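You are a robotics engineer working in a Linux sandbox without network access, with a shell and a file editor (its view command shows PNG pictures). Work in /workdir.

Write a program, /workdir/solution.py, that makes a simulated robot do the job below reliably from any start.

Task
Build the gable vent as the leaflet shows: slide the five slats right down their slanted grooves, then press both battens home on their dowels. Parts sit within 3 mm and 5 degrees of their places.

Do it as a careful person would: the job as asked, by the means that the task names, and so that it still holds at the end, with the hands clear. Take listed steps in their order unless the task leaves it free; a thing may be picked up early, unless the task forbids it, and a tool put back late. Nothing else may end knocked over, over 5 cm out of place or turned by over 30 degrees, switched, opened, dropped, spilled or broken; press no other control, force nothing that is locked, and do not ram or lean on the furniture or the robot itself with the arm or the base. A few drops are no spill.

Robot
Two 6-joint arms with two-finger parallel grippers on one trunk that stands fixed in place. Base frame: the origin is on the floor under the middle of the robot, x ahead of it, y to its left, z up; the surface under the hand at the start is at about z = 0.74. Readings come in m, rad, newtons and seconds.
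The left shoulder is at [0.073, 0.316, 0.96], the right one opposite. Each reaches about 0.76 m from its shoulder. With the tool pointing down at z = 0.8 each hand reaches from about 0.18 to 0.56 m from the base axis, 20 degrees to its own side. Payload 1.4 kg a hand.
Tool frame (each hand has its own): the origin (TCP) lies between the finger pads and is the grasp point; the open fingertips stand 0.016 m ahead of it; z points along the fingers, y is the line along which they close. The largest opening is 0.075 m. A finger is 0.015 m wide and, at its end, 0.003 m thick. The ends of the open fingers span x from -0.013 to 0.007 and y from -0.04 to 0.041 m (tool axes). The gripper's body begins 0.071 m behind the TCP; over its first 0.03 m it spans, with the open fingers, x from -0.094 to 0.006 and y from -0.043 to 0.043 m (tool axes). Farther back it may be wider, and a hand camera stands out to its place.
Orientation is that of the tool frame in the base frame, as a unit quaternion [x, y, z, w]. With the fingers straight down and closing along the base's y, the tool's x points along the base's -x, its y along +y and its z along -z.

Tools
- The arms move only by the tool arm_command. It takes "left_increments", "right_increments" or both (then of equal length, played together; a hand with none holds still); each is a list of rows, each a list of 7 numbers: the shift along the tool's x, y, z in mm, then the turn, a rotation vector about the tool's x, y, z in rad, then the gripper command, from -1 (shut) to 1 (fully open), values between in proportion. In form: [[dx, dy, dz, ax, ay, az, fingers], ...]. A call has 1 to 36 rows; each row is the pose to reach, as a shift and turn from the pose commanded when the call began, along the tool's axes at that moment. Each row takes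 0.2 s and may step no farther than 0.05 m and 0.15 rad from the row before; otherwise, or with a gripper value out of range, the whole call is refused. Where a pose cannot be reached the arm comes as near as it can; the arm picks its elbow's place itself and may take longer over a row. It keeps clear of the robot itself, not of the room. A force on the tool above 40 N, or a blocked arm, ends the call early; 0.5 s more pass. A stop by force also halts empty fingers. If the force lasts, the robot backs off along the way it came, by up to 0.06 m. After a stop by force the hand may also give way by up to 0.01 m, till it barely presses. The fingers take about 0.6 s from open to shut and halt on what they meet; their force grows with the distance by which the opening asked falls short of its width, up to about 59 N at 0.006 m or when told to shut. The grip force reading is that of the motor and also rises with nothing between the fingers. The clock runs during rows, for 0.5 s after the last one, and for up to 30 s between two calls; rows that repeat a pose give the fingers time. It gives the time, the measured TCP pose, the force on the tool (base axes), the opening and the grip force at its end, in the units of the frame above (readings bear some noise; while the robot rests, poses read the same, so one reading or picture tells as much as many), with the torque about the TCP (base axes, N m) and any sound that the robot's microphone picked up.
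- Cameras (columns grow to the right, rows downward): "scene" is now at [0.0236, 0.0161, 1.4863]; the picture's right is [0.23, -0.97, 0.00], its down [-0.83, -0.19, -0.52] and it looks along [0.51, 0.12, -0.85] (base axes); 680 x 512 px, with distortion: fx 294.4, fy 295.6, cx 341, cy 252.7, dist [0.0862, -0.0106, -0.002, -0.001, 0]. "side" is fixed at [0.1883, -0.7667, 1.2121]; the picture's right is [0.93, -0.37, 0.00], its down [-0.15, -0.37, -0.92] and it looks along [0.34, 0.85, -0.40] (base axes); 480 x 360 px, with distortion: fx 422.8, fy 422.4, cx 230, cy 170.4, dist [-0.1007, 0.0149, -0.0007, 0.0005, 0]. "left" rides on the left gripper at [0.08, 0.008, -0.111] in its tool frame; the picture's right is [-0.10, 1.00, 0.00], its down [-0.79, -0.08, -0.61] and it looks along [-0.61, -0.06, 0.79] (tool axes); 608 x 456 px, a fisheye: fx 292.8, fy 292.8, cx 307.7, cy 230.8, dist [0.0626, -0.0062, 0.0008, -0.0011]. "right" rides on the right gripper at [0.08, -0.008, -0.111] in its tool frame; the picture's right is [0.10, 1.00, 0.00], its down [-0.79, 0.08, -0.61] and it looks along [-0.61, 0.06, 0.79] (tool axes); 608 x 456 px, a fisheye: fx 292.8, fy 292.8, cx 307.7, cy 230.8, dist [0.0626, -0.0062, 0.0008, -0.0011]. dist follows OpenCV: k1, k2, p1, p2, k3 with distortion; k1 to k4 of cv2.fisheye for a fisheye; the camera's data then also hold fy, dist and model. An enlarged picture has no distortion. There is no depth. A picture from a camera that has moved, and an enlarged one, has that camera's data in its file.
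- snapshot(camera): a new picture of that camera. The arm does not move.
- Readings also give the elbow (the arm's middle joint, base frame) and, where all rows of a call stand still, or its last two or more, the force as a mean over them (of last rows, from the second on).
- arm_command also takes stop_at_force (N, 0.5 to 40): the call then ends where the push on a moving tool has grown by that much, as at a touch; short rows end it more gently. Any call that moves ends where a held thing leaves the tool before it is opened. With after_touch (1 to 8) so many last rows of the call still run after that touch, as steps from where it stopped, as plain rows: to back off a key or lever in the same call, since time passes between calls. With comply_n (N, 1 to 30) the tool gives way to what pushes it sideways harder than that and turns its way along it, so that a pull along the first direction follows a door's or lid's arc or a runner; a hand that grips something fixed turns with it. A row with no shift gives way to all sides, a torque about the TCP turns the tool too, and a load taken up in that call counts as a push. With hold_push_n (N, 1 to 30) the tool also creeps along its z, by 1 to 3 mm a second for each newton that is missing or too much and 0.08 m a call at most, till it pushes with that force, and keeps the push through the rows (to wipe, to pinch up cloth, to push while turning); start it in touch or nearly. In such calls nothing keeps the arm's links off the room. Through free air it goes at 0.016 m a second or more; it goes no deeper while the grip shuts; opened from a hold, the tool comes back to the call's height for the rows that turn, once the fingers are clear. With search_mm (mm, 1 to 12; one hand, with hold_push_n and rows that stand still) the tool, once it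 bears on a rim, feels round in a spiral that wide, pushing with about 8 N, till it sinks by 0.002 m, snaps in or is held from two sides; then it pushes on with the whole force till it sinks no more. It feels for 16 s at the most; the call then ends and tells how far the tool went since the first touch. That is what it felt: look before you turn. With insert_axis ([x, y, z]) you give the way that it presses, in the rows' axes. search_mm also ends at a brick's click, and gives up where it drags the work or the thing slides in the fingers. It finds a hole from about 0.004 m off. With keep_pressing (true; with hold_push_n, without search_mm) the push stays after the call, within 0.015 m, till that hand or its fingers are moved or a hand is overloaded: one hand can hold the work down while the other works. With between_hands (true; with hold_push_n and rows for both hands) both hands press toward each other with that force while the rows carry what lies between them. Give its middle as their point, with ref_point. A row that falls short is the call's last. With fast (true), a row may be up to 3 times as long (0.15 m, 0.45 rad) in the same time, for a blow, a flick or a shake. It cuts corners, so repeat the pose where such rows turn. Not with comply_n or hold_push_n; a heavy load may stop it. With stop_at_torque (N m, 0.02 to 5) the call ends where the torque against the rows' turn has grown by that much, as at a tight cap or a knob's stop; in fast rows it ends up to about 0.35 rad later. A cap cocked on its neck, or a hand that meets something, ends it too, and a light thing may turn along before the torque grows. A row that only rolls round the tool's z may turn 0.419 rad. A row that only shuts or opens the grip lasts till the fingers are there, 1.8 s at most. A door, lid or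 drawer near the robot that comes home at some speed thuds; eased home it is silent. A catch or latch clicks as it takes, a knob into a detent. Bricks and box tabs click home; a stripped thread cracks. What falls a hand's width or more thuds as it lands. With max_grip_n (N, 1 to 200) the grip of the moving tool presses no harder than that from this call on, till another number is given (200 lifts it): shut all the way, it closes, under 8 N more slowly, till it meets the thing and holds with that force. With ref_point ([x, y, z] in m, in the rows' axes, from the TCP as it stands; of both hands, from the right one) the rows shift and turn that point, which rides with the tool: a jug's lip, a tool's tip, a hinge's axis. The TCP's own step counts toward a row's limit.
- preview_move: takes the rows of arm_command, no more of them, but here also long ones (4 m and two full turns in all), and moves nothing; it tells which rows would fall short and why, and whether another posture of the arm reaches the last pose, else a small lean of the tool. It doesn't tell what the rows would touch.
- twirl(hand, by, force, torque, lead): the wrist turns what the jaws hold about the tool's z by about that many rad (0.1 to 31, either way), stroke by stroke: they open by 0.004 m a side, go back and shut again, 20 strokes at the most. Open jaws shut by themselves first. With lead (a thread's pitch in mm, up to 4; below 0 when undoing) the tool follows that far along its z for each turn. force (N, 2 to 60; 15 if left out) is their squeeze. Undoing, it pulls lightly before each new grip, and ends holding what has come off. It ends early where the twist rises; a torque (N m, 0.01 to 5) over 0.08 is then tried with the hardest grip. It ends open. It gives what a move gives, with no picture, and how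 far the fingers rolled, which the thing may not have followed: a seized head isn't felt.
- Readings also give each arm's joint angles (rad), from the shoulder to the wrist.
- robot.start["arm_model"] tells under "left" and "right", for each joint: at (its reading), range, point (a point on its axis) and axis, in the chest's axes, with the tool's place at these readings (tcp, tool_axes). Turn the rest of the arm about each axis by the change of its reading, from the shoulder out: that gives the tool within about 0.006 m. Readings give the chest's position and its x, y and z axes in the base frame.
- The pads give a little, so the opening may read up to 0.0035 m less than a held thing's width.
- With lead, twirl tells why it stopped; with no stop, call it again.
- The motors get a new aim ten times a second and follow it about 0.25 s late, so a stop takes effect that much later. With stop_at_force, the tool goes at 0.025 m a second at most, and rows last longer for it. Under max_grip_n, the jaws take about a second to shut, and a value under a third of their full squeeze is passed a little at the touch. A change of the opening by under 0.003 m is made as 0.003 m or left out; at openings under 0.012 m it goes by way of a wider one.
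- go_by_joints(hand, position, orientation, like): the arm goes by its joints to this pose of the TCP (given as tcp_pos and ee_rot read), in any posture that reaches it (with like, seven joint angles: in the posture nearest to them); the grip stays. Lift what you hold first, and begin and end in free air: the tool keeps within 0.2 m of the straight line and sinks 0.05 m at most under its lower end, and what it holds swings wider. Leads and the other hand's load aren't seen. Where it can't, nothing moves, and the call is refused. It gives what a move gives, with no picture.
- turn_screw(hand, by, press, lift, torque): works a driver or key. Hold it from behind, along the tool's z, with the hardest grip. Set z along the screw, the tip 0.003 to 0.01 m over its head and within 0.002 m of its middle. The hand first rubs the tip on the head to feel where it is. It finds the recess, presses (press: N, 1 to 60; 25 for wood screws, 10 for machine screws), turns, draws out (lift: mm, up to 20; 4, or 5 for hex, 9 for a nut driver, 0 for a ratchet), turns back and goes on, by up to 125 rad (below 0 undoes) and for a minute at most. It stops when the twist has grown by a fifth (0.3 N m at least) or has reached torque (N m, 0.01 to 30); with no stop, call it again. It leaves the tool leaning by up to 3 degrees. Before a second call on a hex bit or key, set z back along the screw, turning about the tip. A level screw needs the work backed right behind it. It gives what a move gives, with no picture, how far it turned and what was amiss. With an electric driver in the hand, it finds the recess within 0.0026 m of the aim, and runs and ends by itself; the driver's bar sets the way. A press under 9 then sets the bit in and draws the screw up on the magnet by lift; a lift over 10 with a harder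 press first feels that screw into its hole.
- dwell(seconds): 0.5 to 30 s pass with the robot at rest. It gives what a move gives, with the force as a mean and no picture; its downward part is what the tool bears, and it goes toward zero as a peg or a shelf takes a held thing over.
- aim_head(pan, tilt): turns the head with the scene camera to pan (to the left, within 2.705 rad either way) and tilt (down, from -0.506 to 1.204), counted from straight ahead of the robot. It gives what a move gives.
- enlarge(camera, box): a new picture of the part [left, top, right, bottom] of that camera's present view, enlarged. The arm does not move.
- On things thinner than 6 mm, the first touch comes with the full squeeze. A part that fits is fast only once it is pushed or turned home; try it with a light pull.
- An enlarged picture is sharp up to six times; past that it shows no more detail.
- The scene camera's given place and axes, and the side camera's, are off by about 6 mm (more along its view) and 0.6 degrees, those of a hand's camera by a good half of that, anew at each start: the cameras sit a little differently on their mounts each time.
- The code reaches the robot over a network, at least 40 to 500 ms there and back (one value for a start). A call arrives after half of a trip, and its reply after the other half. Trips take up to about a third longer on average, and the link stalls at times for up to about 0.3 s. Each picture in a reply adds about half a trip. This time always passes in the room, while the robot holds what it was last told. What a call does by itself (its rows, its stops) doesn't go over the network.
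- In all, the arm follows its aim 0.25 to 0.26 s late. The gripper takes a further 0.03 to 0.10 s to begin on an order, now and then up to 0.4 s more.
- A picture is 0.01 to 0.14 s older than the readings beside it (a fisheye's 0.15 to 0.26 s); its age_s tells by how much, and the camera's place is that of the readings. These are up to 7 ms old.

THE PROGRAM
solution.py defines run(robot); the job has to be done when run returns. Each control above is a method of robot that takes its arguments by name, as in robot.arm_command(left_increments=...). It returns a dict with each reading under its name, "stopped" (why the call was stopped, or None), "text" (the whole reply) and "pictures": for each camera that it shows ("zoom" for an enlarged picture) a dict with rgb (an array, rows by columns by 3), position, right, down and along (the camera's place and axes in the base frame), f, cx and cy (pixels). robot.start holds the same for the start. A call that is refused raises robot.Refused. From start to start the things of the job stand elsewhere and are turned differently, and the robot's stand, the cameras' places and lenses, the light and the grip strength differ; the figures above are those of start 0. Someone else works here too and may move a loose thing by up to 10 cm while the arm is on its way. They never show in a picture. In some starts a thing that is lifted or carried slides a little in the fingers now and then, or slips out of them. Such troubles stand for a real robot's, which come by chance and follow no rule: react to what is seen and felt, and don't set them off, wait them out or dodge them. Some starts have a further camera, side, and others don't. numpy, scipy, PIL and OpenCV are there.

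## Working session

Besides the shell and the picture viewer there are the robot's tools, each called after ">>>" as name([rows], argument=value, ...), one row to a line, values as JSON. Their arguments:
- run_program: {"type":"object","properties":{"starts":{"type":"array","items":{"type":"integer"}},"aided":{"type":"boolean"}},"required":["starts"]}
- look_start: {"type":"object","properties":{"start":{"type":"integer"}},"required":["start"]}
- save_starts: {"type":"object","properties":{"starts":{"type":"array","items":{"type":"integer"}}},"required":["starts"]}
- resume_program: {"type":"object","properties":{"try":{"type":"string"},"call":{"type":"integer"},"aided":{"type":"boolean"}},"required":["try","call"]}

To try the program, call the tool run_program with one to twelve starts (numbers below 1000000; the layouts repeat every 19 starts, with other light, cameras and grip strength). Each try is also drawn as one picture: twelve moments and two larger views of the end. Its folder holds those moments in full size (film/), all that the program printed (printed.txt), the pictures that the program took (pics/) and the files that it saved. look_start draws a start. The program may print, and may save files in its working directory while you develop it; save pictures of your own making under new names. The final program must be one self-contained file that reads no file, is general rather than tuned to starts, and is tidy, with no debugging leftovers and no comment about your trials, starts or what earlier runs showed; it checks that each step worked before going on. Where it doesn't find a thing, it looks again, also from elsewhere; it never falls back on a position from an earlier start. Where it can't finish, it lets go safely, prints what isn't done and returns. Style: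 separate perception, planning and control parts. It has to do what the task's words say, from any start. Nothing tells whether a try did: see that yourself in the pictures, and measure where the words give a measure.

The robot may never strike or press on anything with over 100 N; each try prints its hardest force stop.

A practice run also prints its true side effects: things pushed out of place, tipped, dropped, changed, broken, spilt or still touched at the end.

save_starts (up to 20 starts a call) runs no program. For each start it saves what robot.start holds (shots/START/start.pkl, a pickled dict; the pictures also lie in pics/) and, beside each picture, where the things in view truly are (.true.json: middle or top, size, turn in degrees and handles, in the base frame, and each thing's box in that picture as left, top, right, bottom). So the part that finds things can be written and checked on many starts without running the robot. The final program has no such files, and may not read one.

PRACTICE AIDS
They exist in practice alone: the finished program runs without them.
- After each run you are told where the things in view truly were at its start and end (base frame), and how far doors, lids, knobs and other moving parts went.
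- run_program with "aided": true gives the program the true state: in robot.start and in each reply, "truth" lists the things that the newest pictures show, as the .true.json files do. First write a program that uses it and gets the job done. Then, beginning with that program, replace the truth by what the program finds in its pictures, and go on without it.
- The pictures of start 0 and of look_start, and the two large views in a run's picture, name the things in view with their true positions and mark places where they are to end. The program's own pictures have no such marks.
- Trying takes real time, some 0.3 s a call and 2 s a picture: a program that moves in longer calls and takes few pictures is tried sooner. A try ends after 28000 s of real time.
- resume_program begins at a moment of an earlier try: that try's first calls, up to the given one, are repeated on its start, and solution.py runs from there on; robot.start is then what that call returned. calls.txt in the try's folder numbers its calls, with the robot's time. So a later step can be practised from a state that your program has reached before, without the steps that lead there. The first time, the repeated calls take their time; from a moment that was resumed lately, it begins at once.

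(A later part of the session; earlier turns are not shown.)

```bash
cd /workdir; ls; wc -l src/*.py; cat build.sh; ls runs | tail -30
```

```text
__pycache__
brief.sh
build.sh
dev.py
ed.py
inj1.py
inj2.py
lib.py
meas.py
mos.py
pics
reach.py
replay.py
runs
shots
show.sh
solution.py
src
src_023
src_025
start0
stats.py
t1.py
t10.py
t11.py
t12.py
t13.py
t14.py
t15.py
t16.py
t17.py
t18.py
t19.py
t2.py
t20.py
t21.py
t22.py
t23.py
t24.py
t25.py
t26.py
t27.py
t28.py
t29.py
t3.py
t30.py
t31.py
t32.py
t4.py
t5.py
t6.py
t7.py
t8.py
t9.py
v
    90 src/a_geom.py
   190 src/b_parts.py
   400 src/c_vision.py
   105 src/d_kin.py
   193 src/e_arm.py
    37 src/exp1.py
    53 src/exp2.py
    18 src/exp3.py
    30 src/exp4.py
     9 src/exp5.py
    28 src/exp6.py
    26 src/exp7.py
    30 src/exp8.py
    18 src/exp9.py
    45 src/exp_common.py
   291 src/f_bench.py
   193 src/g_plan.py
   326 src/h_grips.py
   276 src/i_skills.py
   183 src/j_job.py
    42 src/kin.py
    76 src/zdev.py
  2659 total
#!/bin/bash
# build.sh [extra file]: development build;  build.sh final: clean build
cd /workdir
if [ "$1" = final ]; then python3 final.py; else cat src/[a-z]_*.py src/zdev.py $1 > solution.py; fi
python3 -m py_compile solution.py
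027_start10
027_start11
027_start13
027_start15
027_start18
027_start2
027_start4
027_start46
027_start49
027_start51
027_start53
027_start9
028_start4
028_start46
028_start48
028_start53
028_start56
028_start9
029_start57
029_start58
029_start59
029_start60
029_start61
029_start62
029_start63
029_start64
029_start65
029_start66
029_start67
029_start68
```

```bash
cd /workdir; cat src/i_skills.py
```

```text
# =============================================================================
# Control: taking, carrying and fitting the parts
# =============================================================================

DOWN_TO_BENCH = 4 * MM   # the fingertips go right down beside a batten, which leaves them little to hold
SLAT_PUSHES = (8, 12)
PRESSES = (20, 28, 35)   # newtons, tried in turn until a batten snaps home
ON_THE_DOWELS = DOWEL_HEIGHT - 3 * MM   # an end that is lower than this has its dowel in its hole


def ends(part, seat, half_length):
    """Where the two ends of a part lie from their places in a seat, in the seat's axes."""
    offsets = np.array([(half_length, 0, 0), (-half_length, 0, 0)])
    local = inverse(seat) @ part.pose
    return apply(local, offsets * np.sign(local[0, 0])) - offsets


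class Skills:
    """The single steps of the job. Each one checks its result and raises Setback if that isn't right."""

    def __init__(self, rig, bench, space):
        self.rig, self.bench, self.space = rig, bench, space

    def go(self, arm, target):
        path = self.space.route(arm, target)
        if path is None:
            self.step_aside(self.rig.other(arm))
            path = self.space.route(arm, target)
        if path is None:
            raise Setback(f'the {arm.side} arm finds no free way')
        arm.travel(path)

    def step_aside(self, arm):
        path = self.space.route(arm, self.space.aside(arm))
        if path is not None and apart(arm.pose, self.space.aside(arm))[0] > 0.03:
            arm.travel(path)

    def withdraw(self, arm):
        """Draws a hand that is down among the parts back along its fingers."""
        depth = THINGS_TOP + 30 * MM - arm.pose[2, 3]
        if depth > 0:
            arm.glide(self.space.above(arm, arm.pose @ shift(z=-min(depth, 40 * MM)), max(depth - 30 * MM, 0)), lead=arm.free_lead)

    def look_from(self, arm, spot, toward, distance=0.27, **wishes):
        """Takes a hand camera to where it sees a spot well. Returns whether there was such a place."""
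        for target in itertools.islice(self.space.viewpoints(arm, spot, toward, distance, **wishes), 4):
            path = self.space.route(arm, target)
            if path is not None:
                arm.travel(path)
                return True
        return False

    def sights(self, spots):
        """What a camera should see to tell where some spots lie on the frame."""
        corners = box_corners((-0.12, -0.14, 5 * MM), (0.12, 0.14, 5 * MM))[::2]
        rim = np.vstack([corners, (corners + corners[[1, 3, 0, 2]]) / 2])
        return [(spot, 0.35) for spot in spots] + [(point, 0.12) for point in apply(self.bench.frame.pose, rim)]

    def observe(self, worker, tools, spots, toward):
        """Brings a hand to the first of the tool poses at which it is to work, and the other one's camera to watch."""
        observer, work = self.rig.other(worker), worker.calibration.joints(np.array(tools))
        self.go(worker, tools[0])
        keep_clear = [(estimate.pose, solid) for joints in work for estimate, solid in worker.solids(joints)]
        keep_clear += self.space.partner(observer)[len(worker.solids()):]
        if not any(self.look_from(observer, spots.mean(0), toward, landmarks=self.sights(spots), keep_clear=keep_clear, berth=berth)
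                   and worker.may_follow(work) for berth in (45 * MM, 28 * MM, 80 * MM)):
            self.step_aside(observer)
        self.bench.inspect(self.rig.arms, self.bench.frame, [(worker.load, SLID)] if worker.load else [])

    def grip(self, arm, part, hold, width, loose=()):
        """Puts the open fingers round a resting part and shuts them."""
        root = part.base or part
        arm.opening = width + PLAY
        self.go(arm, self.space.above(arm, part.pose @ hold, 60 * MM))
        self.bench.inspect([arm], root, [(root, ASKEW if root is self.bench.fallen else NUDGED)])
        arm.glide(part.pose @ hold @ shift(z=-30 * MM), part.pose @ hold @ shift(z=-6 * MM))
        self.bench.inspect([arm], root, loose)
        if apart(arm.pose, part.pose @ hold @ shift(z=-6 * MM))[0] > 11 * MM:
            raise Setback(f'something is in the way of the {arm.side} hand')
        arm.settle(part.pose @ hold, within=1.8 * MM)
        if part.shape is BATTEN:
            arm.glide(shift(z=-DOWN_TO_BENCH) @ part.pose @ hold)
        arm.close()
        if not width - 8 * MM < arm.gap < width + 3 * MM or arm.gap < 4 * MM:
            arm.open(width + PLAY)
            raise Setback(f'the {arm.side} hand missed its grip')

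    def take(self, arm, part, hold, size, rise, loose=()):
        """Takes a slat or a batten and lifts it."""
        self.grip(arm, part, hold, size[1], loose)
        tool = inverse(part.pose) @ arm.pose
        end = EITHER_END[int(tool[1, 1] < 0)]
        x, _, z = apply(end, tool[:3, 3])
        fingers = (end @ tool)[:3, 2]
        self.bench.take_up(arm, part, end @ shift(x, 0, z) @ turn('y', np.arctan2(-fingers[0], -fingers[2])) @ FINGERS_DOWN)
        lifted = shift(z=30 * MM) @ arm.pose
        arm.glide(lifted, self.space.above(arm, lifted, rise - 30 * MM))

    def set_down(self, arm, base, local):
        """Stands the held part on the bench or in the rack."""
        part, width = arm.load, arm.gap
        place = local if base is None else base.pose @ local
        self.go(arm, self.space.above(arm, place @ inverse(part.local), 70 * MM))
        self.bench.look([arm], [(part, IN_HAND)])
        arm.settle(shift(z=35 * MM) @ place @ inverse(part.local))
        rest = arm.lead
        arm.glide(shift(z=-3 * MM) @ place @ inverse(part.local), pace=0.15)
        if part.pose[2, 3] > place[2, 3] + 12 * MM:
            raise Setback('the part does not go down where it is to stand')
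        arm.follow([arm.joints], lead=rest)
        self.bench.put_down(arm, base, local)
        arm.open(width + PLAY)
        self.withdraw(arm)

    def slide_rack(self, slat, hold, distance):
        """Slides the rack along its length by a slat that stands in it. Returns how far it has gone."""
        arm, rack = self.rig.left, self.bench.rack
        self.grip(arm, slat, hold, SLAT_SIZE[1], [(slat, IN_SLOT)])
        start, grip, rest = rack.pose, inverse(rack.pose) @ arm.pose, arm.lead
        goal = start @ shift(y=distance + 5 * MM * np.sign(distance)) @ grip
        arm.glide(goal, pace=0.25)
        arm.settle(goal, within=4 * MM, tries=2)
        arm.glide(arm.pose @ inverse(grip) @ shift(y=-5 * MM * np.sign(distance)) @ grip, lead=rest)
        rack.local = start @ shift(y=(inverse(start) @ arm.pose)[1, 3] - grip[1, 3])
        arm.open(SLAT_SIZE[1] + PLAY)
        self.withdraw(arm)
        self.bench.inspect([arm], rack, [(rack, on_bench(6 * MM, 2 * DEG))], again=False)
        return (inverse(start) @ rack.pose)[1, 3]

    def move_frame(self, arm, hold, way):
        """Takes the frame by a wall and lifts or slides it along the given poses."""
        frame = self.bench.frame
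        self.step_aside(self.rig.other(arm))
        self.grip(arm, frame, hold, WALL)
        rest = arm.lead
        self.bench.take_up(arm, frame, inverse(frame.pose) @ arm.pose)
        try:
            if way[0][2, 3] > FRAME_TOP:
                arm.glide(way[0] @ hold, pace=0.25)
                arm.settle(way[0] @ hold, within=4 * MM, tries=3)
            arm.glide(*(place @ hold for place in way[1:]), pace=0.4)
            arm.settle(way[-1] @ hold, within=4 * MM, tries=2)
            note('carried', frame); truths('frame')
        finally:
            if not arm.has_dropped():
                arm.glide(level(frame.pose, FRAME_TOP) @ hold, pace=0.2, lead=rest)
                self.bench.put_down(arm, None, level(frame.pose, FRAME_TOP))
                arm.open(WALL + PLAY)
        self.withdraw(arm)
        self.bench.inspect([arm], frame, [(frame, on_bench(8 * MM, 3 * DEG))], again=False)

    def align(self, worker, seat, pose_in_seat, within):
        """Brings the held part to a pose in a seat of the frame, by sight of both hand cameras."""
        part, frame = worker.load, self.bench.frame
        for _ in range(4):
            worker.settle(frame.pose @ seat @ pose_in_seat @ inverse(part.local), within)
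            if self.bench.belies(self.bench.inspect(self.rig.arms, frame, [(part, IN_HAND)]), part, 0.58):
                raise Setback('the held part is not to be made out')
            miss = ends(part, frame.pose @ seat @ pose_in_seat, 0.12)
            note('align', (miss / MM).ravel())
            if np.abs(miss * (1, 1, 0.6)).max() < 1.4 * within:
                return
        if np.abs(miss).max() > 5 * MM:
            raise Setback(f'the {worker.side} hand does not come to rest where it should')

    def insert_slat(self, groove, end):
        """Slides the held slat down its grooves. One end goes in first and shows the other its way."""
        arm, frame, seat = self.rig.left, self.bench.frame, slat_seat(groove)
        slat = arm.load

        def tool(in_seat):
            return frame.pose @ seat @ in_seat @ end @ inverse(slat.local)

        release = release_height(groove, end @ inverse(slat.local))
        side = np.sign(apply(inverse(frame.pose), self.rig.right.model.base)[0])
        mouths = apply(frame.pose @ seat, [(x, 4 * MM, 50 * MM) for x in (-0.11, 0.11)])
        first, *entry = (slat_entry(side, *stage) for stage in SLAT_ENTRY)
        self.observe(arm, [tool(shift(z=POISED)), tool(first), tool(shift(z=release))], mouths,
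                     frame.pose[:3, :3] @ (0.5 * side, 0.45, 1))
        self.align(arm, seat, first @ end, 1.1 * MM)
        rest = arm.lead
        arm.glide(*map(tool, entry), pace=0.12)
        self.bench.inspect(self.rig.arms, frame, [(slat, IN_HAND)])
        places = ends(slat, frame.pose @ seat, SLAT_SIZE[0] / 2)
        note('entered', (places / MM).ravel())
        if np.any(np.abs(places) > np.array([7, 5, 64]) * MM):
            arm.glide(tool(shift(z=POISED)), pace=0.25, lead=rest)
            raise Setback('the slat did not find its grooves')
        arm.glide(tool(shift(z=release)), pace=0.2)
        self.bench.put_down(arm, frame, seat)
        arm.open(SLAT_RELEASE_OPENING)
        arm.glide(arm.pose @ shift(z=-60 * MM))

    def heights(self, part):
        """Looks how far the two ends of a fitted part stand over its seat."""
        frame, seat, noted = self.bench.frame, self.bench.seat(part), part.local
        half_length, spread = (SLAT_SIZE[0] / 2, IN_GROOVE) if part.shape is SLAT else (DOWEL_Y, ON_DOWELS)
        is_near = any(apart(arm.pose, part.pose)[0] < 0.2 for arm in self.rig.arms)
        for arm in (None,) * is_near + self.rig.arms:
            if arm is not None:
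                spots = apply(frame.pose @ seat, [(x, 0, 20 * MM) for x in (-half_length, half_length)])
                self.step_aside(self.rig.other(arm))
                self.look_from(arm, spots.mean(0), unit(arm.model.base - spots.mean(0)) * 0.6 + AXES[2],
                               landmarks=self.sights(spots))
            part.local = seat
            scene = self.bench.inspect(self.rig.arms, frame, [(part, spread)])
            share = scene.support([part])[0]
            if part.shape is SLAT and share < 0.8:
                self.bench.try_places(scene, part, [(frame, seat @ shift(z=35 * MM), HALF_IN)], share + 0.05)
            places = ends(part, frame.pose @ seat, half_length)
            note('heights', places[:, 2] / MM, *scene.support([part]))
            if self.bench.bears_out(scene, [part], least=0.5):
                return places[:, 2]
        part.local = noted
        raise Setback('a fitted part is not to be seen in its seat')

    def push_home(self, part, arm, tool):
        """Pushes a fitted part down to its seat with shut fingertips, the tool at the given pose in the part's axes."""
        frame, seat, snaps = self.bench.frame, self.bench.seat(part), self.rig.snaps
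        arm.opening = 0.0
        self.observe(arm, [shift(z=40 * MM) @ part.pose @ shift(z=15 * MM) @ tool, frame.pose @ seat @ tool],
                     (part.pose @ tool)[None, :3, 3], AXES[2])
        arm.settle(part.pose @ shift(z=15 * MM) @ tool)
        self.bench.inspect(self.rig.arms, frame, [(part, IN_HAND)])
        arm.settle(part.pose @ shift(z=10 * MM) @ tool)
        rest, start = arm.lead, arm.pose
        arm.glide(part.pose @ tool, frame.pose @ seat @ shift(z=-6 * MM) @ tool, pace=0.15)
        for force in SLAT_PUSHES if part.shape is SLAT else PRESSES:
            if self.rig.snaps == snaps:
                arm.press(-force * (frame.pose @ seat)[:3, 2], rest)
        arm.glide(start, lead=rest)
        self.withdraw(arm)

    def seek_dowels(self, arm, seat, places, width):
        """Sweeps those ends of the held batten that still stand on top of their dowels to and fro, keeping the push."""
        high, start, targets = places[:, 2] > ON_THE_DOWELS, inverse(seat) @ arm.pose, []
        pattern = ((0, 1), (0, -1), (0, 0)) + ((0.6, 0), (0.6, 1), (-0.6, 1), (-0.6, -1), (0.6, -1), (0, 0)) * bool(high.all())
        for along, across in np.array(pattern) * width:
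            moves = high * (across * -np.sign(places[high, 1].mean()) - places[:, 1])
            targets.append(seat @ shift(along - high.all() * places[:, 0].mean(), moves.mean())
                           @ turn('z', (moves[0] - moves[1]) / (2 * DOWEL_Y)) @ start)
        arm.glide(*targets, pace=0.08)

    def place_batten(self, stile, end):
        """Sets the held batten on its dowels and presses it down."""
        arm, frame, seat = self.rig.right, self.bench.frame, batten_seat(stile)
        batten = arm.load

        def tool(height):
            return frame.pose @ seat @ shift(z=height) @ end @ inverse(batten.local)

        holes = apply(frame.pose @ seat, [(x, 0, 30 * MM) for x in (-DOWEL_Y, DOWEL_Y)])
        outward = unit((self.rig.left.model.base - holes.mean(0)) * (1, 1, 0))
        self.observe(arm, [tool(45 * MM), tool(0), tool(-25 * MM)], holes, 0.6 * outward + AXES[2])
        self.align(arm, seat, shift(z=DOWEL_HEIGHT + 5 * MM) @ end, 0.8 * MM)
        rest, snaps = arm.lead, self.rig.snaps
        arm.glide(tool(-10 * MM), pace=0.1)
        for sweep in (6 * MM, 10 * MM, None):
            self.bench.inspect(self.rig.arms, frame, [(batten, IN_HAND)])
            places = ends(batten, frame.pose @ seat, DOWEL_Y)
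            note('entered', (places / MM).ravel()); truths('batten')
            if places[:, 2].max() < ON_THE_DOWELS and np.abs(places[:, :2]).max() < 4 * MM:
                break
            if sweep is None or np.abs(places[:, :2]).max() > 9 * MM:
                arm.glide(tool(30 * MM), pace=0.25, lead=rest)
                raise Setback('the batten did not find its dowels')
            self.seek_dowels(arm, frame.pose @ seat, places, sweep)
        for force in PRESSES:
            if self.rig.snaps == snaps:
                arm.press(-force * AXES[2], rest)
        arm.follow([arm.joints], lead=rest)
        self.bench.put_down(arm, frame, seat)
        arm.open(BATTEN_SIZE[1] + 16 * MM)
        self.withdraw(arm)
```

```bash
cd /workdir; cat src/a_geom.py src/b_parts.py src/j_job.py
```

```text
"""Builds the gable vent: five slats into their slanted grooves, two battens onto their dowels."""
import functools
import itertools

import cv2
import numpy as np
from scipy.spatial import ConvexHull
from scipy.spatial.transform import Rotation

# =============================================================================
# Geometry helpers. A pose is a 4 x 4 matrix; lengths are metres.
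# =============================================================================

MM = 1e-3
DEG = np.pi / 180


def pose(rotation=None, position=(0, 0, 0)):
    result = np.eye(4)
    if rotation is not None:
        result[:3, :3] = rotation
    result[:3, 3] = position
    return result


def shift(x=0.0, y=0.0, z=0.0):
    return pose(None, (x, y, z))


def turn(axis, angle):
    """One pose, or a stack of them for an array of angles."""
    c, s = np.cos(angle), np.sin(angle)
    i, j = {'x': (1, 2), 'y': (2, 0), 'z': (0, 1)}[axis]
    result = np.zeros(np.shape(angle) + (4, 4)) + np.eye(4)
    result[..., i, i], result[..., i, j], result[..., j, i], result[..., j, j] = c, -s, s, c
    return result


def flat(x, y, z, yaw):
    return shift(x, y, z) @ turn('z', yaw)


def inverse(t):
    return pose(t[:3, :3].T, -t[:3, :3].T @ t[:3, 3])


def apply(t, points):
    return np.asarray(points) @ t[:3, :3].T + t[:3, 3]


def apply_each(poses, points):
    """The same points under each pose of a stack."""
    return np.swapaxes(poses[..., :3, :3] @ points.T + poses[..., :3, 3:], -1, -2)


def from_vector(v):
    """Pose from [shift, rotation vector]."""
    return pose(cv2.Rodrigues(np.array(v[3:], float))[0], v[:3])


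def to_vector(t):
    return np.r_[t[:3, 3], Rotation.from_matrix(t[:3, :3]).as_rotvec()]


def blend(a, b, share):
    return a @ from_vector(to_vector(inverse(a) @ b) * share)


def apart(a, b):
    """Distance and angle between two poses."""
    v = to_vector(inverse(a) @ b)
    return np.linalg.norm(v[:3]), np.linalg.norm(v[3:])


def yaw_of(t):
    return np.arctan2(t[1, 0], t[0, 0])


def level(t, height):
    """The level pose at that height which is the same in plan."""
    return flat(*t[:2, 3], height, yaw_of(t))


def wrap(angle, period=2 * np.pi):
    return (angle + period / 2) % period - period / 2


def unit(v):
    return v / np.maximum(np.linalg.norm(v, axis=-1, keepdims=True), 1e-12)


# =============================================================================
# The kit's parts and the robot's own shape
# =============================================================================

BENCH_Z = 0.74
# Frame axes: origin in the middle of its top, x along the slats, grooves falling toward +y.
FRAME_SIZE = np.array([254.0, 305.0, 63.5]) * MM
FRAME_TOP = BENCH_Z + FRAME_SIZE[2]
WALL = 19 * MM
GROOVE_DEPTH, GROOVE_PITCH, GROOVES = 7 * MM, 46 * MM, 5
DOWEL_X, DOWEL_Y, DOWEL_HEIGHT, HOLE_RADIUS = 120 * MM, 141.7 * MM, 14.5 * MM, 4.6 * MM
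SLAT_SIZE = np.array([228.0, 9.5, 70.0]) * MM
BATTEN_SIZE = np.array([305.0, 32.0, 16.0]) * MM
BATTEN_Z = BENCH_Z + BATTEN_SIZE[2] / 2
RACK_PITCH, RACK_SLAT_Z, RACK_SLOT_DEPTH = 55 * MM, BENCH_Z + 47 * MM, 22 * MM
AXES = np.eye(3)


def slat_seat(groove):
    """A seated slat in the frame's axes: its z points up the groove."""
    return shift(0, -83.9 * MM + groove * GROOVE_PITCH, -29.5 * MM) @ turn('x', 45 * DEG)


def batten_seat(stile):
    return shift(stile * DOWEL_X, 0, BATTEN_SIZE[2] / 2) @ turn('z', 90 * DEG)


def rack_slot(slot):
    return shift(y=(slot - 2) * RACK_PITCH)


def box_corners(low, high):
    return np.array(list(itertools.product(*zip(low, high))))


class Solid:
    """A convex piece of matter, for tests of sight lines and of clearance."""

    def __init__(self, corners):
        self.corners = np.asarray(corners, float)
        planes = np.unique(np.round(ConvexHull(self.corners).equations, 6), axis=0)
        self.normals, self.offsets = planes[:, :3], planes[:, 3]
        self.rim = np.vstack([self.corners, [(a + b) / 2 for a, b in itertools.combinations(self.corners, 2)]])

    def skin(self, spacing):
        """Points all over the surface."""
        points = []
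        for a, b, c in self.corners[ConvexHull(self.corners).simplices]:
            a, b, c = min(itertools.permutations((a, b, c)), key=lambda t: -np.linalg.norm(t[1] - t[2]))
            u, v = np.meshgrid(*(np.linspace(0, 1, int(np.linalg.norm(end - a) / spacing) + 2) for end in (b, c)))
            inside = u + v < 1.001
            points.append(a + np.outer(u[inside], b - a) + np.outer(v[inside], c - a))
        return np.unique(np.round(np.vstack(points), 4), axis=0)

    def distance(self, points):
        """Never more than the true distance; below 0 inside."""
        return (points @ self.normals.T + self.offsets).max(-1)

    def hides(self, eye, points, margin):
        """Whether the solid, grown by margin, stands between the eye and each point."""
        start = self.normals @ eye + self.offsets - margin
        if start.max() < 0:
            return np.zeros(len(points), bool)
        slope = (points - eye) @ self.normals.T
        slope[np.abs(slope) < 1e-12] = 1e-12
        crossing = -start / slope
        enters = np.where(slope < 0, crossing, 0).max(1)
        leaves = np.where(slope > 0, crossing, 1).min(1)
        return np.maximum(enters, 0) < np.minimum(leaves, 1)


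class Shape:
    """Points along a part's edges, each with the two faces that meet there, and the part's solids."""

    def __init__(self, spacing=3 * MM):
        self.spacing = spacing
        self.solids = []
        self.edges = 0
        self.samples = np.zeros((0, 15))

    def add_edge(self, a, b, face1, face2, bevel=0.0, trust=1.0):
        a, b = np.array(a, float), np.array(b, float)
        length = np.linalg.norm(b - a)
        count = max(2, int(length / self.spacing) - 1)
        end = min(3 * MM / length, 0.35)
        points = a + np.linspace(end, 1 - end, count)[:, None] * (b - a)
        common = np.r_[(b - a) / length, unit(np.array(face1, float)), unit(np.array(face2, float)),
                       bevel, trust, self.edges]
        self.samples = np.vstack([self.samples, np.c_[points, np.tile(common, (count, 1))]])
        self.edges += 1

    def add_box(self, size, bevel):
        half = np.asarray(size) / 2
        for along in range(3):
            i, j = (along + 1) % 3, (along + 2) % 3
            for si, sj in itertools.product((-1, 1), repeat=2):
                middle = si * half[i] * AXES[i] + sj * half[j] * AXES[j]
                self.add_edge(middle - half[along] * AXES[along], middle + half[along] * AXES[along],
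                              si * AXES[i], sj * AXES[j], bevel)
        self.solids.append(Solid(box_corners(-half, half)))
        return self


def frame_shape():
    shape = Shape()
    (wide, long, _), high = FRAME_SIZE / 2, FRAME_SIZE[2]
    inner, rail, back, mesh = wide - WALL, long - WALL, wide - WALL + GROOVE_DEPTH, -59.6 * MM
    x, y, z = AXES
    for s in (-1, 1):
        shape.add_edge((s * wide, -long, 0), (s * wide, long, 0), z, s * x)
        shape.add_edge((s * wide, -long, -high), (s * wide, long, -high), s * x, -z, trust=0.4)
        shape.add_edge((s * inner, -rail, mesh), (s * inner, rail, mesh), -s * x, -z, trust=0.4)
        shape.add_edge((-inner, s * long, 0), (inner, s * long, 0), z, s * y, 1 * MM)
        shape.add_edge((-inner, s * rail, 0), (inner, s * rail, 0), z, -s * y, 1 * MM)
        shape.add_edge((-wide, s * long, -high), (wide, s * long, -high), s * y, -z, trust=0.4)
        shape.add_edge((-inner, s * rail, mesh), (inner, s * rail, mesh), -s * y, -z, trust=0.4)
        for t in (-1, 1):
            shape.add_edge((s * wide, t * long, 0), (s * wide, t * long, -high), s * x, t * y)
            shape.add_edge((s * inner, t * long, 0), (s * wide, t * long, 0), z, t * y)
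        land = -rail
        for groove in range(GROOVES):
            near, lip = np.array([-125.6, -104.0]) * MM + groove * GROOVE_PITCH
            shape.add_edge((s * inner, land, 0), (s * inner, near, 0), z, -s * x, 1 * MM)
            shape.add_edge((s * back, near, 0), (s * back, lip, 0), z, -s * x)
            shape.add_edge((s * inner, lip, 0), (s * back, lip, 0), z, -y - z)
            shape.add_edge((s * inner, lip + 5.5 * MM, -7 * MM), (s * inner, lip + 48 * MM, -49.5 * MM),
                           -s * x, -y - z, trust=0.4)
            land = lip
        shape.add_edge((s * inner, land, 0), (s * inner, rail, 0), z, -s * x, 1 * MM)
        shape.solids.append(Solid(box_corners((s * inner, -long, -high), (s * wide, long, 0))))
        shape.solids.append(Solid(box_corners((-inner, s * rail, -high), (inner, s * long, 0))))
    return shape


def batten_shape():
    shape, top = Shape().add_box(BATTEN_SIZE, 1.2 * MM), BATTEN_SIZE[2] / 2
    for end in (-1, 1):
        for outward in turn('z', np.arange(6) * 60 * DEG)[:, :3, 0]:
            rim, along = (end * DOWEL_Y, 0, top) + HOLE_RADIUS * outward, np.cross(AXES[2], outward) * 2 * MM
            shape.add_edge(rim - along, rim + along, AXES[2], -outward, trust=0.4)
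    return shape


def rack_shape():
    """The pale rack only hides things; it is found by the slats that stand in it."""
    shape, foot = Shape(), BENCH_Z - RACK_SLAT_Z
    for s in (-1, 1):
        shape.solids.append(Solid(box_corners((s * 64 * MM, -135 * MM, foot), (s * 85 * MM, 135 * MM, foot + 34 * MM))))
    return shape


def finger_shape():
    """The outline of the fully open fingers, as the hand's own camera sees it."""
    shape = Shape(spacing=1 * MM)
    for s in (-1, 1):
        tip, kink, knuckle, toe, heel = np.array([(7.2, 39.3, 17.6), (7.9, 44.3, -13.9), (8.4, 55.7, -42.5),
                                                  (-2.9, 37.5, 18.6), (-42.3, 38.0, -35.0)]) * (1, s, 1) * MM
        shape.add_edge(tip, kink, (1, 0, 0), (0, s, 0))
        shape.add_edge(kink, knuckle, (1, 0, 0), (0, s, 0))
        shape.add_edge(toe, heel, (0, -s, 0), (-0.83, 0, 0.56))
    return shape


@functools.lru_cache(None)
def gripper_solids(opening):
    """Body, wrist, camera and fingers in the tool's axes."""
    opening = max(opening, 1 * MM)
    solids = [Solid(box_corners((-95, -45, -112), (8, 45, -71)) * MM),
              Solid(box_corners((-78, -34, -200), (-10, 34, -112)) * MM),
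              Solid(box_corners((-10, -20, -165), (100, 20, -113)) * MM),
              Solid(box_corners((-90, -opening / MM / 2, -71), (8, opening / MM / 2, -55)) * MM)]
    sections = ((17, -5, 3), (-14, -28, 7), (-41, -52, 19), (-53, -91, 22), (-71, -94, 22))
    for s in (-1, 1):
        for pair in zip(sections, sections[1:]):
            solids.append(Solid([(x * MM, s * (opening / 2 + y * MM), z * MM) for z, heel, thick in pair
                                 for x in (heel, 8) for y in (0, thick)]))
    return solids


FRAME = frame_shape()
SLAT = Shape().add_box(SLAT_SIZE, 1.2 * MM)
BATTEN = batten_shape()
RACK = rack_shape()
FINGERS = finger_shape()
# Upper arm, forearm and wrist, each in the axes of the joint that carries it.
LINKS = (Solid(box_corners((-45, -50, -40), (45, 50, 300)) * MM),
         Solid(np.vstack([box_corners((-45, -50, -40), (45, 50, 100)), box_corners((210, -35, 25), (280, 35, 95))]) * MM),
         Solid(box_corners((-40, -40, -110), (40, 40, 30)) * MM))
STAND_FRONT, STAND_TOP, TRUNK_FRONT = 0.17, 0.91, 0.02


# =============================================================================
# The job
# =============================================================================

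class Job:
    """Keeps track of what is left to do and picks the next step from the state of things."""

    PATIENCE = 28   # steps, good or bad, that one part may take
    REMEDIES = {3: 'move the frame', 5: 'take a new hold', 7: 'move the frame'}   # by the number of setbacks in a row

    def __init__(self, robot):
        self.rig = Rig(robot)
        self.bench = Bench(self.rig)
        self.space = Space(self.bench)
        self.planner = Planner(self.space)
        self.skills = Skills(self.rig, self.bench, self.space)
        self.home = []        # the parts that have been seen to sit right
        self.snaps_then = 0   # snaps heard up to the last of them
        self.steps = 0        # steps taken since then
        self.pushed = None    # the part that was last given a push
        self.rack_shift = 0.0
        self.calibrated, self.upset = False, False
        self.trouble, self.remedy = 'no step made headway', None

    def prepare(self):
        for arm in self.rig.arms:
            arm.travel([arm.calibration.joints(self.space.aside(arm))])
        self.bench.aim_head()
        self.bench.survey()
        self.bench.measure_front()
        note('front', self.bench.front, self.bench.found); truths('frame', 'rack', 'batten')

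    def search(self):
        """Looks for what is missing with the hand cameras, from place to place over the bench."""
        bench = self.bench
        for y in (0.1, 0.4, -0.1, -0.4):
            arm = self.rig.left if y > 0 else self.rig.right
            self.skills.look_from(arm, np.array([bench.front + 0.22, y, BENCH_Z]), (-0.6, 0, 1), 0.38)
            pictures = bench.look([arm], learn=False).pictures
            for root in bench.missing():
                bench.seek(root, pictures, also=[] if bench.found else [arm.hand])
            self.skills.step_aside(arm)
            if not bench.missing():
                return
        raise Setback('not all parts are to be found')

    def calibrate(self):
        """Lets each hand camera see the parts from a few places, which shows how its arm truly stands."""
        bench = self.bench
        for arm, things in ((self.rig.left, [bench.frame, bench.rack]), (self.rig.right, [bench.frame, bench.battens[0]])):
            for thing in things:
                self.skills.look_from(arm, thing.pose[:3, 3], unit(arm.model.base - thing.pose[:3, 3]) * 0.7 + AXES[2], 0.33)
                if not bench.find(thing, bench.look([arm]).pictures, 0.13):
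                    raise Setback('a thing is not where it was')
        self.calibrated = True

    def step(self):
        if self.bench.front is None:
            return self.prepare()
        if self.upset:
            return self.recover()
        if self.bench.missing():
            return self.search()
        if not self.calibrated:
            return self.calibrate()
        remedy, self.remedy = self.remedy, None
        free = [arm for arm in self.rig.arms if arm.load is None]
        grooves, stiles = self.bench.empty_grooves(), self.bench.empty_stiles()
        for part in self.bench.fitted():
            if part not in self.home:
                return self.check(part)
        if self.bench.fallen is not None:
            return self.skills.take(self.rig.right, self.bench.fallen, self.planner.fallen_hold(stiles), BATTEN_SIZE, 60 * MM)
        if remedy == 'take a new hold' and len(free) < 2:
            return self.park_loads()
        move = self.planner.frame_move(free, grooves, stiles, thrifty=self.rack_shift == 0 and len(free) == 2,
                                       elsewhere=remedy == 'move the frame')
        if move is not None:
            self.skills.move_frame(*move)
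            note('frame', self.bench.frame); truths('frame')
        elif grooves:
            self.fit_slat(grooves[0]) if self.rig.left.load else self.fetch_slat(grooves[0])
        else:
            batten, stile = self.planner.next_batten(stiles)
            self.fit_batten(stile) if self.rig.right.load else self.fetch_batten(batten, stile)

    def slide_rack(self, distance):
        self.rack_shift += self.skills.slide_rack(*self.planner.rack_handle(distance), distance)
        note('rack', distance, self.rack_shift, self.bench.rack); truths('rack')

    def fetch_slat(self, groove):
        """Takes the farthest slat, drawing the rack nearer if need be. The last slat serves to push the rack back."""
        *others, slat = self.bench.racked()
        pull = self.planner.rack_pull(groove) if others else self.rack_shift * (self.rack_shift < -25 * MM)
        if pull:
            return self.slide_rack(-pull)
        hold = cheapest(*self.planner.slat_holds(slat.pose, groove))
        note('take slat', md(to_vector(hold)))
        self.skills.take(self.rig.left, slat, hold, SLAT_SIZE, 95 * MM, [(slat, IN_SLOT)])

    def fit_slat(self, groove):
        self.skills.insert_slat(groove, cheapest(EITHER_END, self.planner.slat_fitting(self.bench.frame.pose[None], groove)[0, 0]))

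    def fetch_batten(self, batten, stile):
        hold = self.planner.batten_hold(batten, stile)
        note('take batten', md(to_vector(hold)))
        self.skills.take(self.rig.right, batten, hold, BATTEN_SIZE, 100 * MM)

    def fit_batten(self, stile):
        self.skills.place_batten(stile, cheapest(EITHER_END, self.planner.batten_fitting(self.bench.frame.pose[None], stile)[0, 0]))

    def check(self, part):
        """Ticks a fitted part off if it is seen to be home, or else gives it a push."""
        heights = self.skills.heights(part)
        seated(self.bench.fitted()[part]) if part.shape is SLAT else truths('batten')
        if part.shape is SLAT:
            allowed = 4.0 * MM if part is self.pushed else 2.8 * MM
        else:
            allowed = 3.5 * MM if self.rig.snaps > self.snaps_then else 1.0 * MM
        if heights.max() < allowed:
            part.local = self.bench.seat(part)
            self.home.append(part)
            self.snaps_then, self.steps, self.space.setbacks = self.rig.snaps, 0, 0
        else:
            self.skills.push_home(part, *self.planner.pushing(part, heights))
            self.pushed = part

    def park_loads(self):
        for arm in self.rig.arms:
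            if arm.load is not None:
                self.skills.set_down(arm, *self.planner.parking(arm))

    def stand_clear(self):
        for arm in sorted(self.rig.arms, key=lambda arm: -arm.pose[2, 3]):
            if arm.has_dropped():
                self.bench.lose(arm)
            if arm.load is None and arm.opening < arm.gap - 3 * MM:
                arm.open(arm.gap + 18 * MM)
            self.skills.withdraw(arm)
            self.skills.step_aside(arm)

    def recover(self):
        self.stand_clear()
        self.bench.survey()
        self.upset = False

    def tidy_up(self):
        """Leaves nothing in the hands, the rack in its place and the hands clear."""
        self.stand_clear()
        self.park_loads()
        if self.rack_shift < -25 * MM and self.bench.racked():
            self.slide_rack(-self.rack_shift)
        self.stand_clear()

    def attempt(self, action):
        """Returns whether the action worked. If not, the next step is to get the hands clear and take stock."""
        try:
            action()
        except Exception as trouble:
            note('SETBACK', trouble); traced(trouble)
            self.space.setbacks += 1
            self.upset, self.remedy, self.trouble = True, self.REMEDIES.get(self.space.setbacks), trouble
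            return False
        return True

    def left_to_do(self):
        """How many slats and how many battens are not known to be home."""
        return [sum(part not in self.home for part in parts) for parts in (self.bench.slats, self.bench.battens)]

    def do(self):
        while any(self.left_to_do()) and self.steps < self.PATIENCE:
            self.steps += 1
            self.attempt(self.step)
        if any(self.left_to_do()):
            print('Not done: {} of the slats and {} of the battens are not home ({}).'.format(*self.left_to_do(), self.trouble))
        if not any(self.attempt(self.tidy_up) for _ in range(3)):
            print(f'Not done: clearing the hands ({self.trouble}).')


def run(robot):
    Job(robot).do()
```

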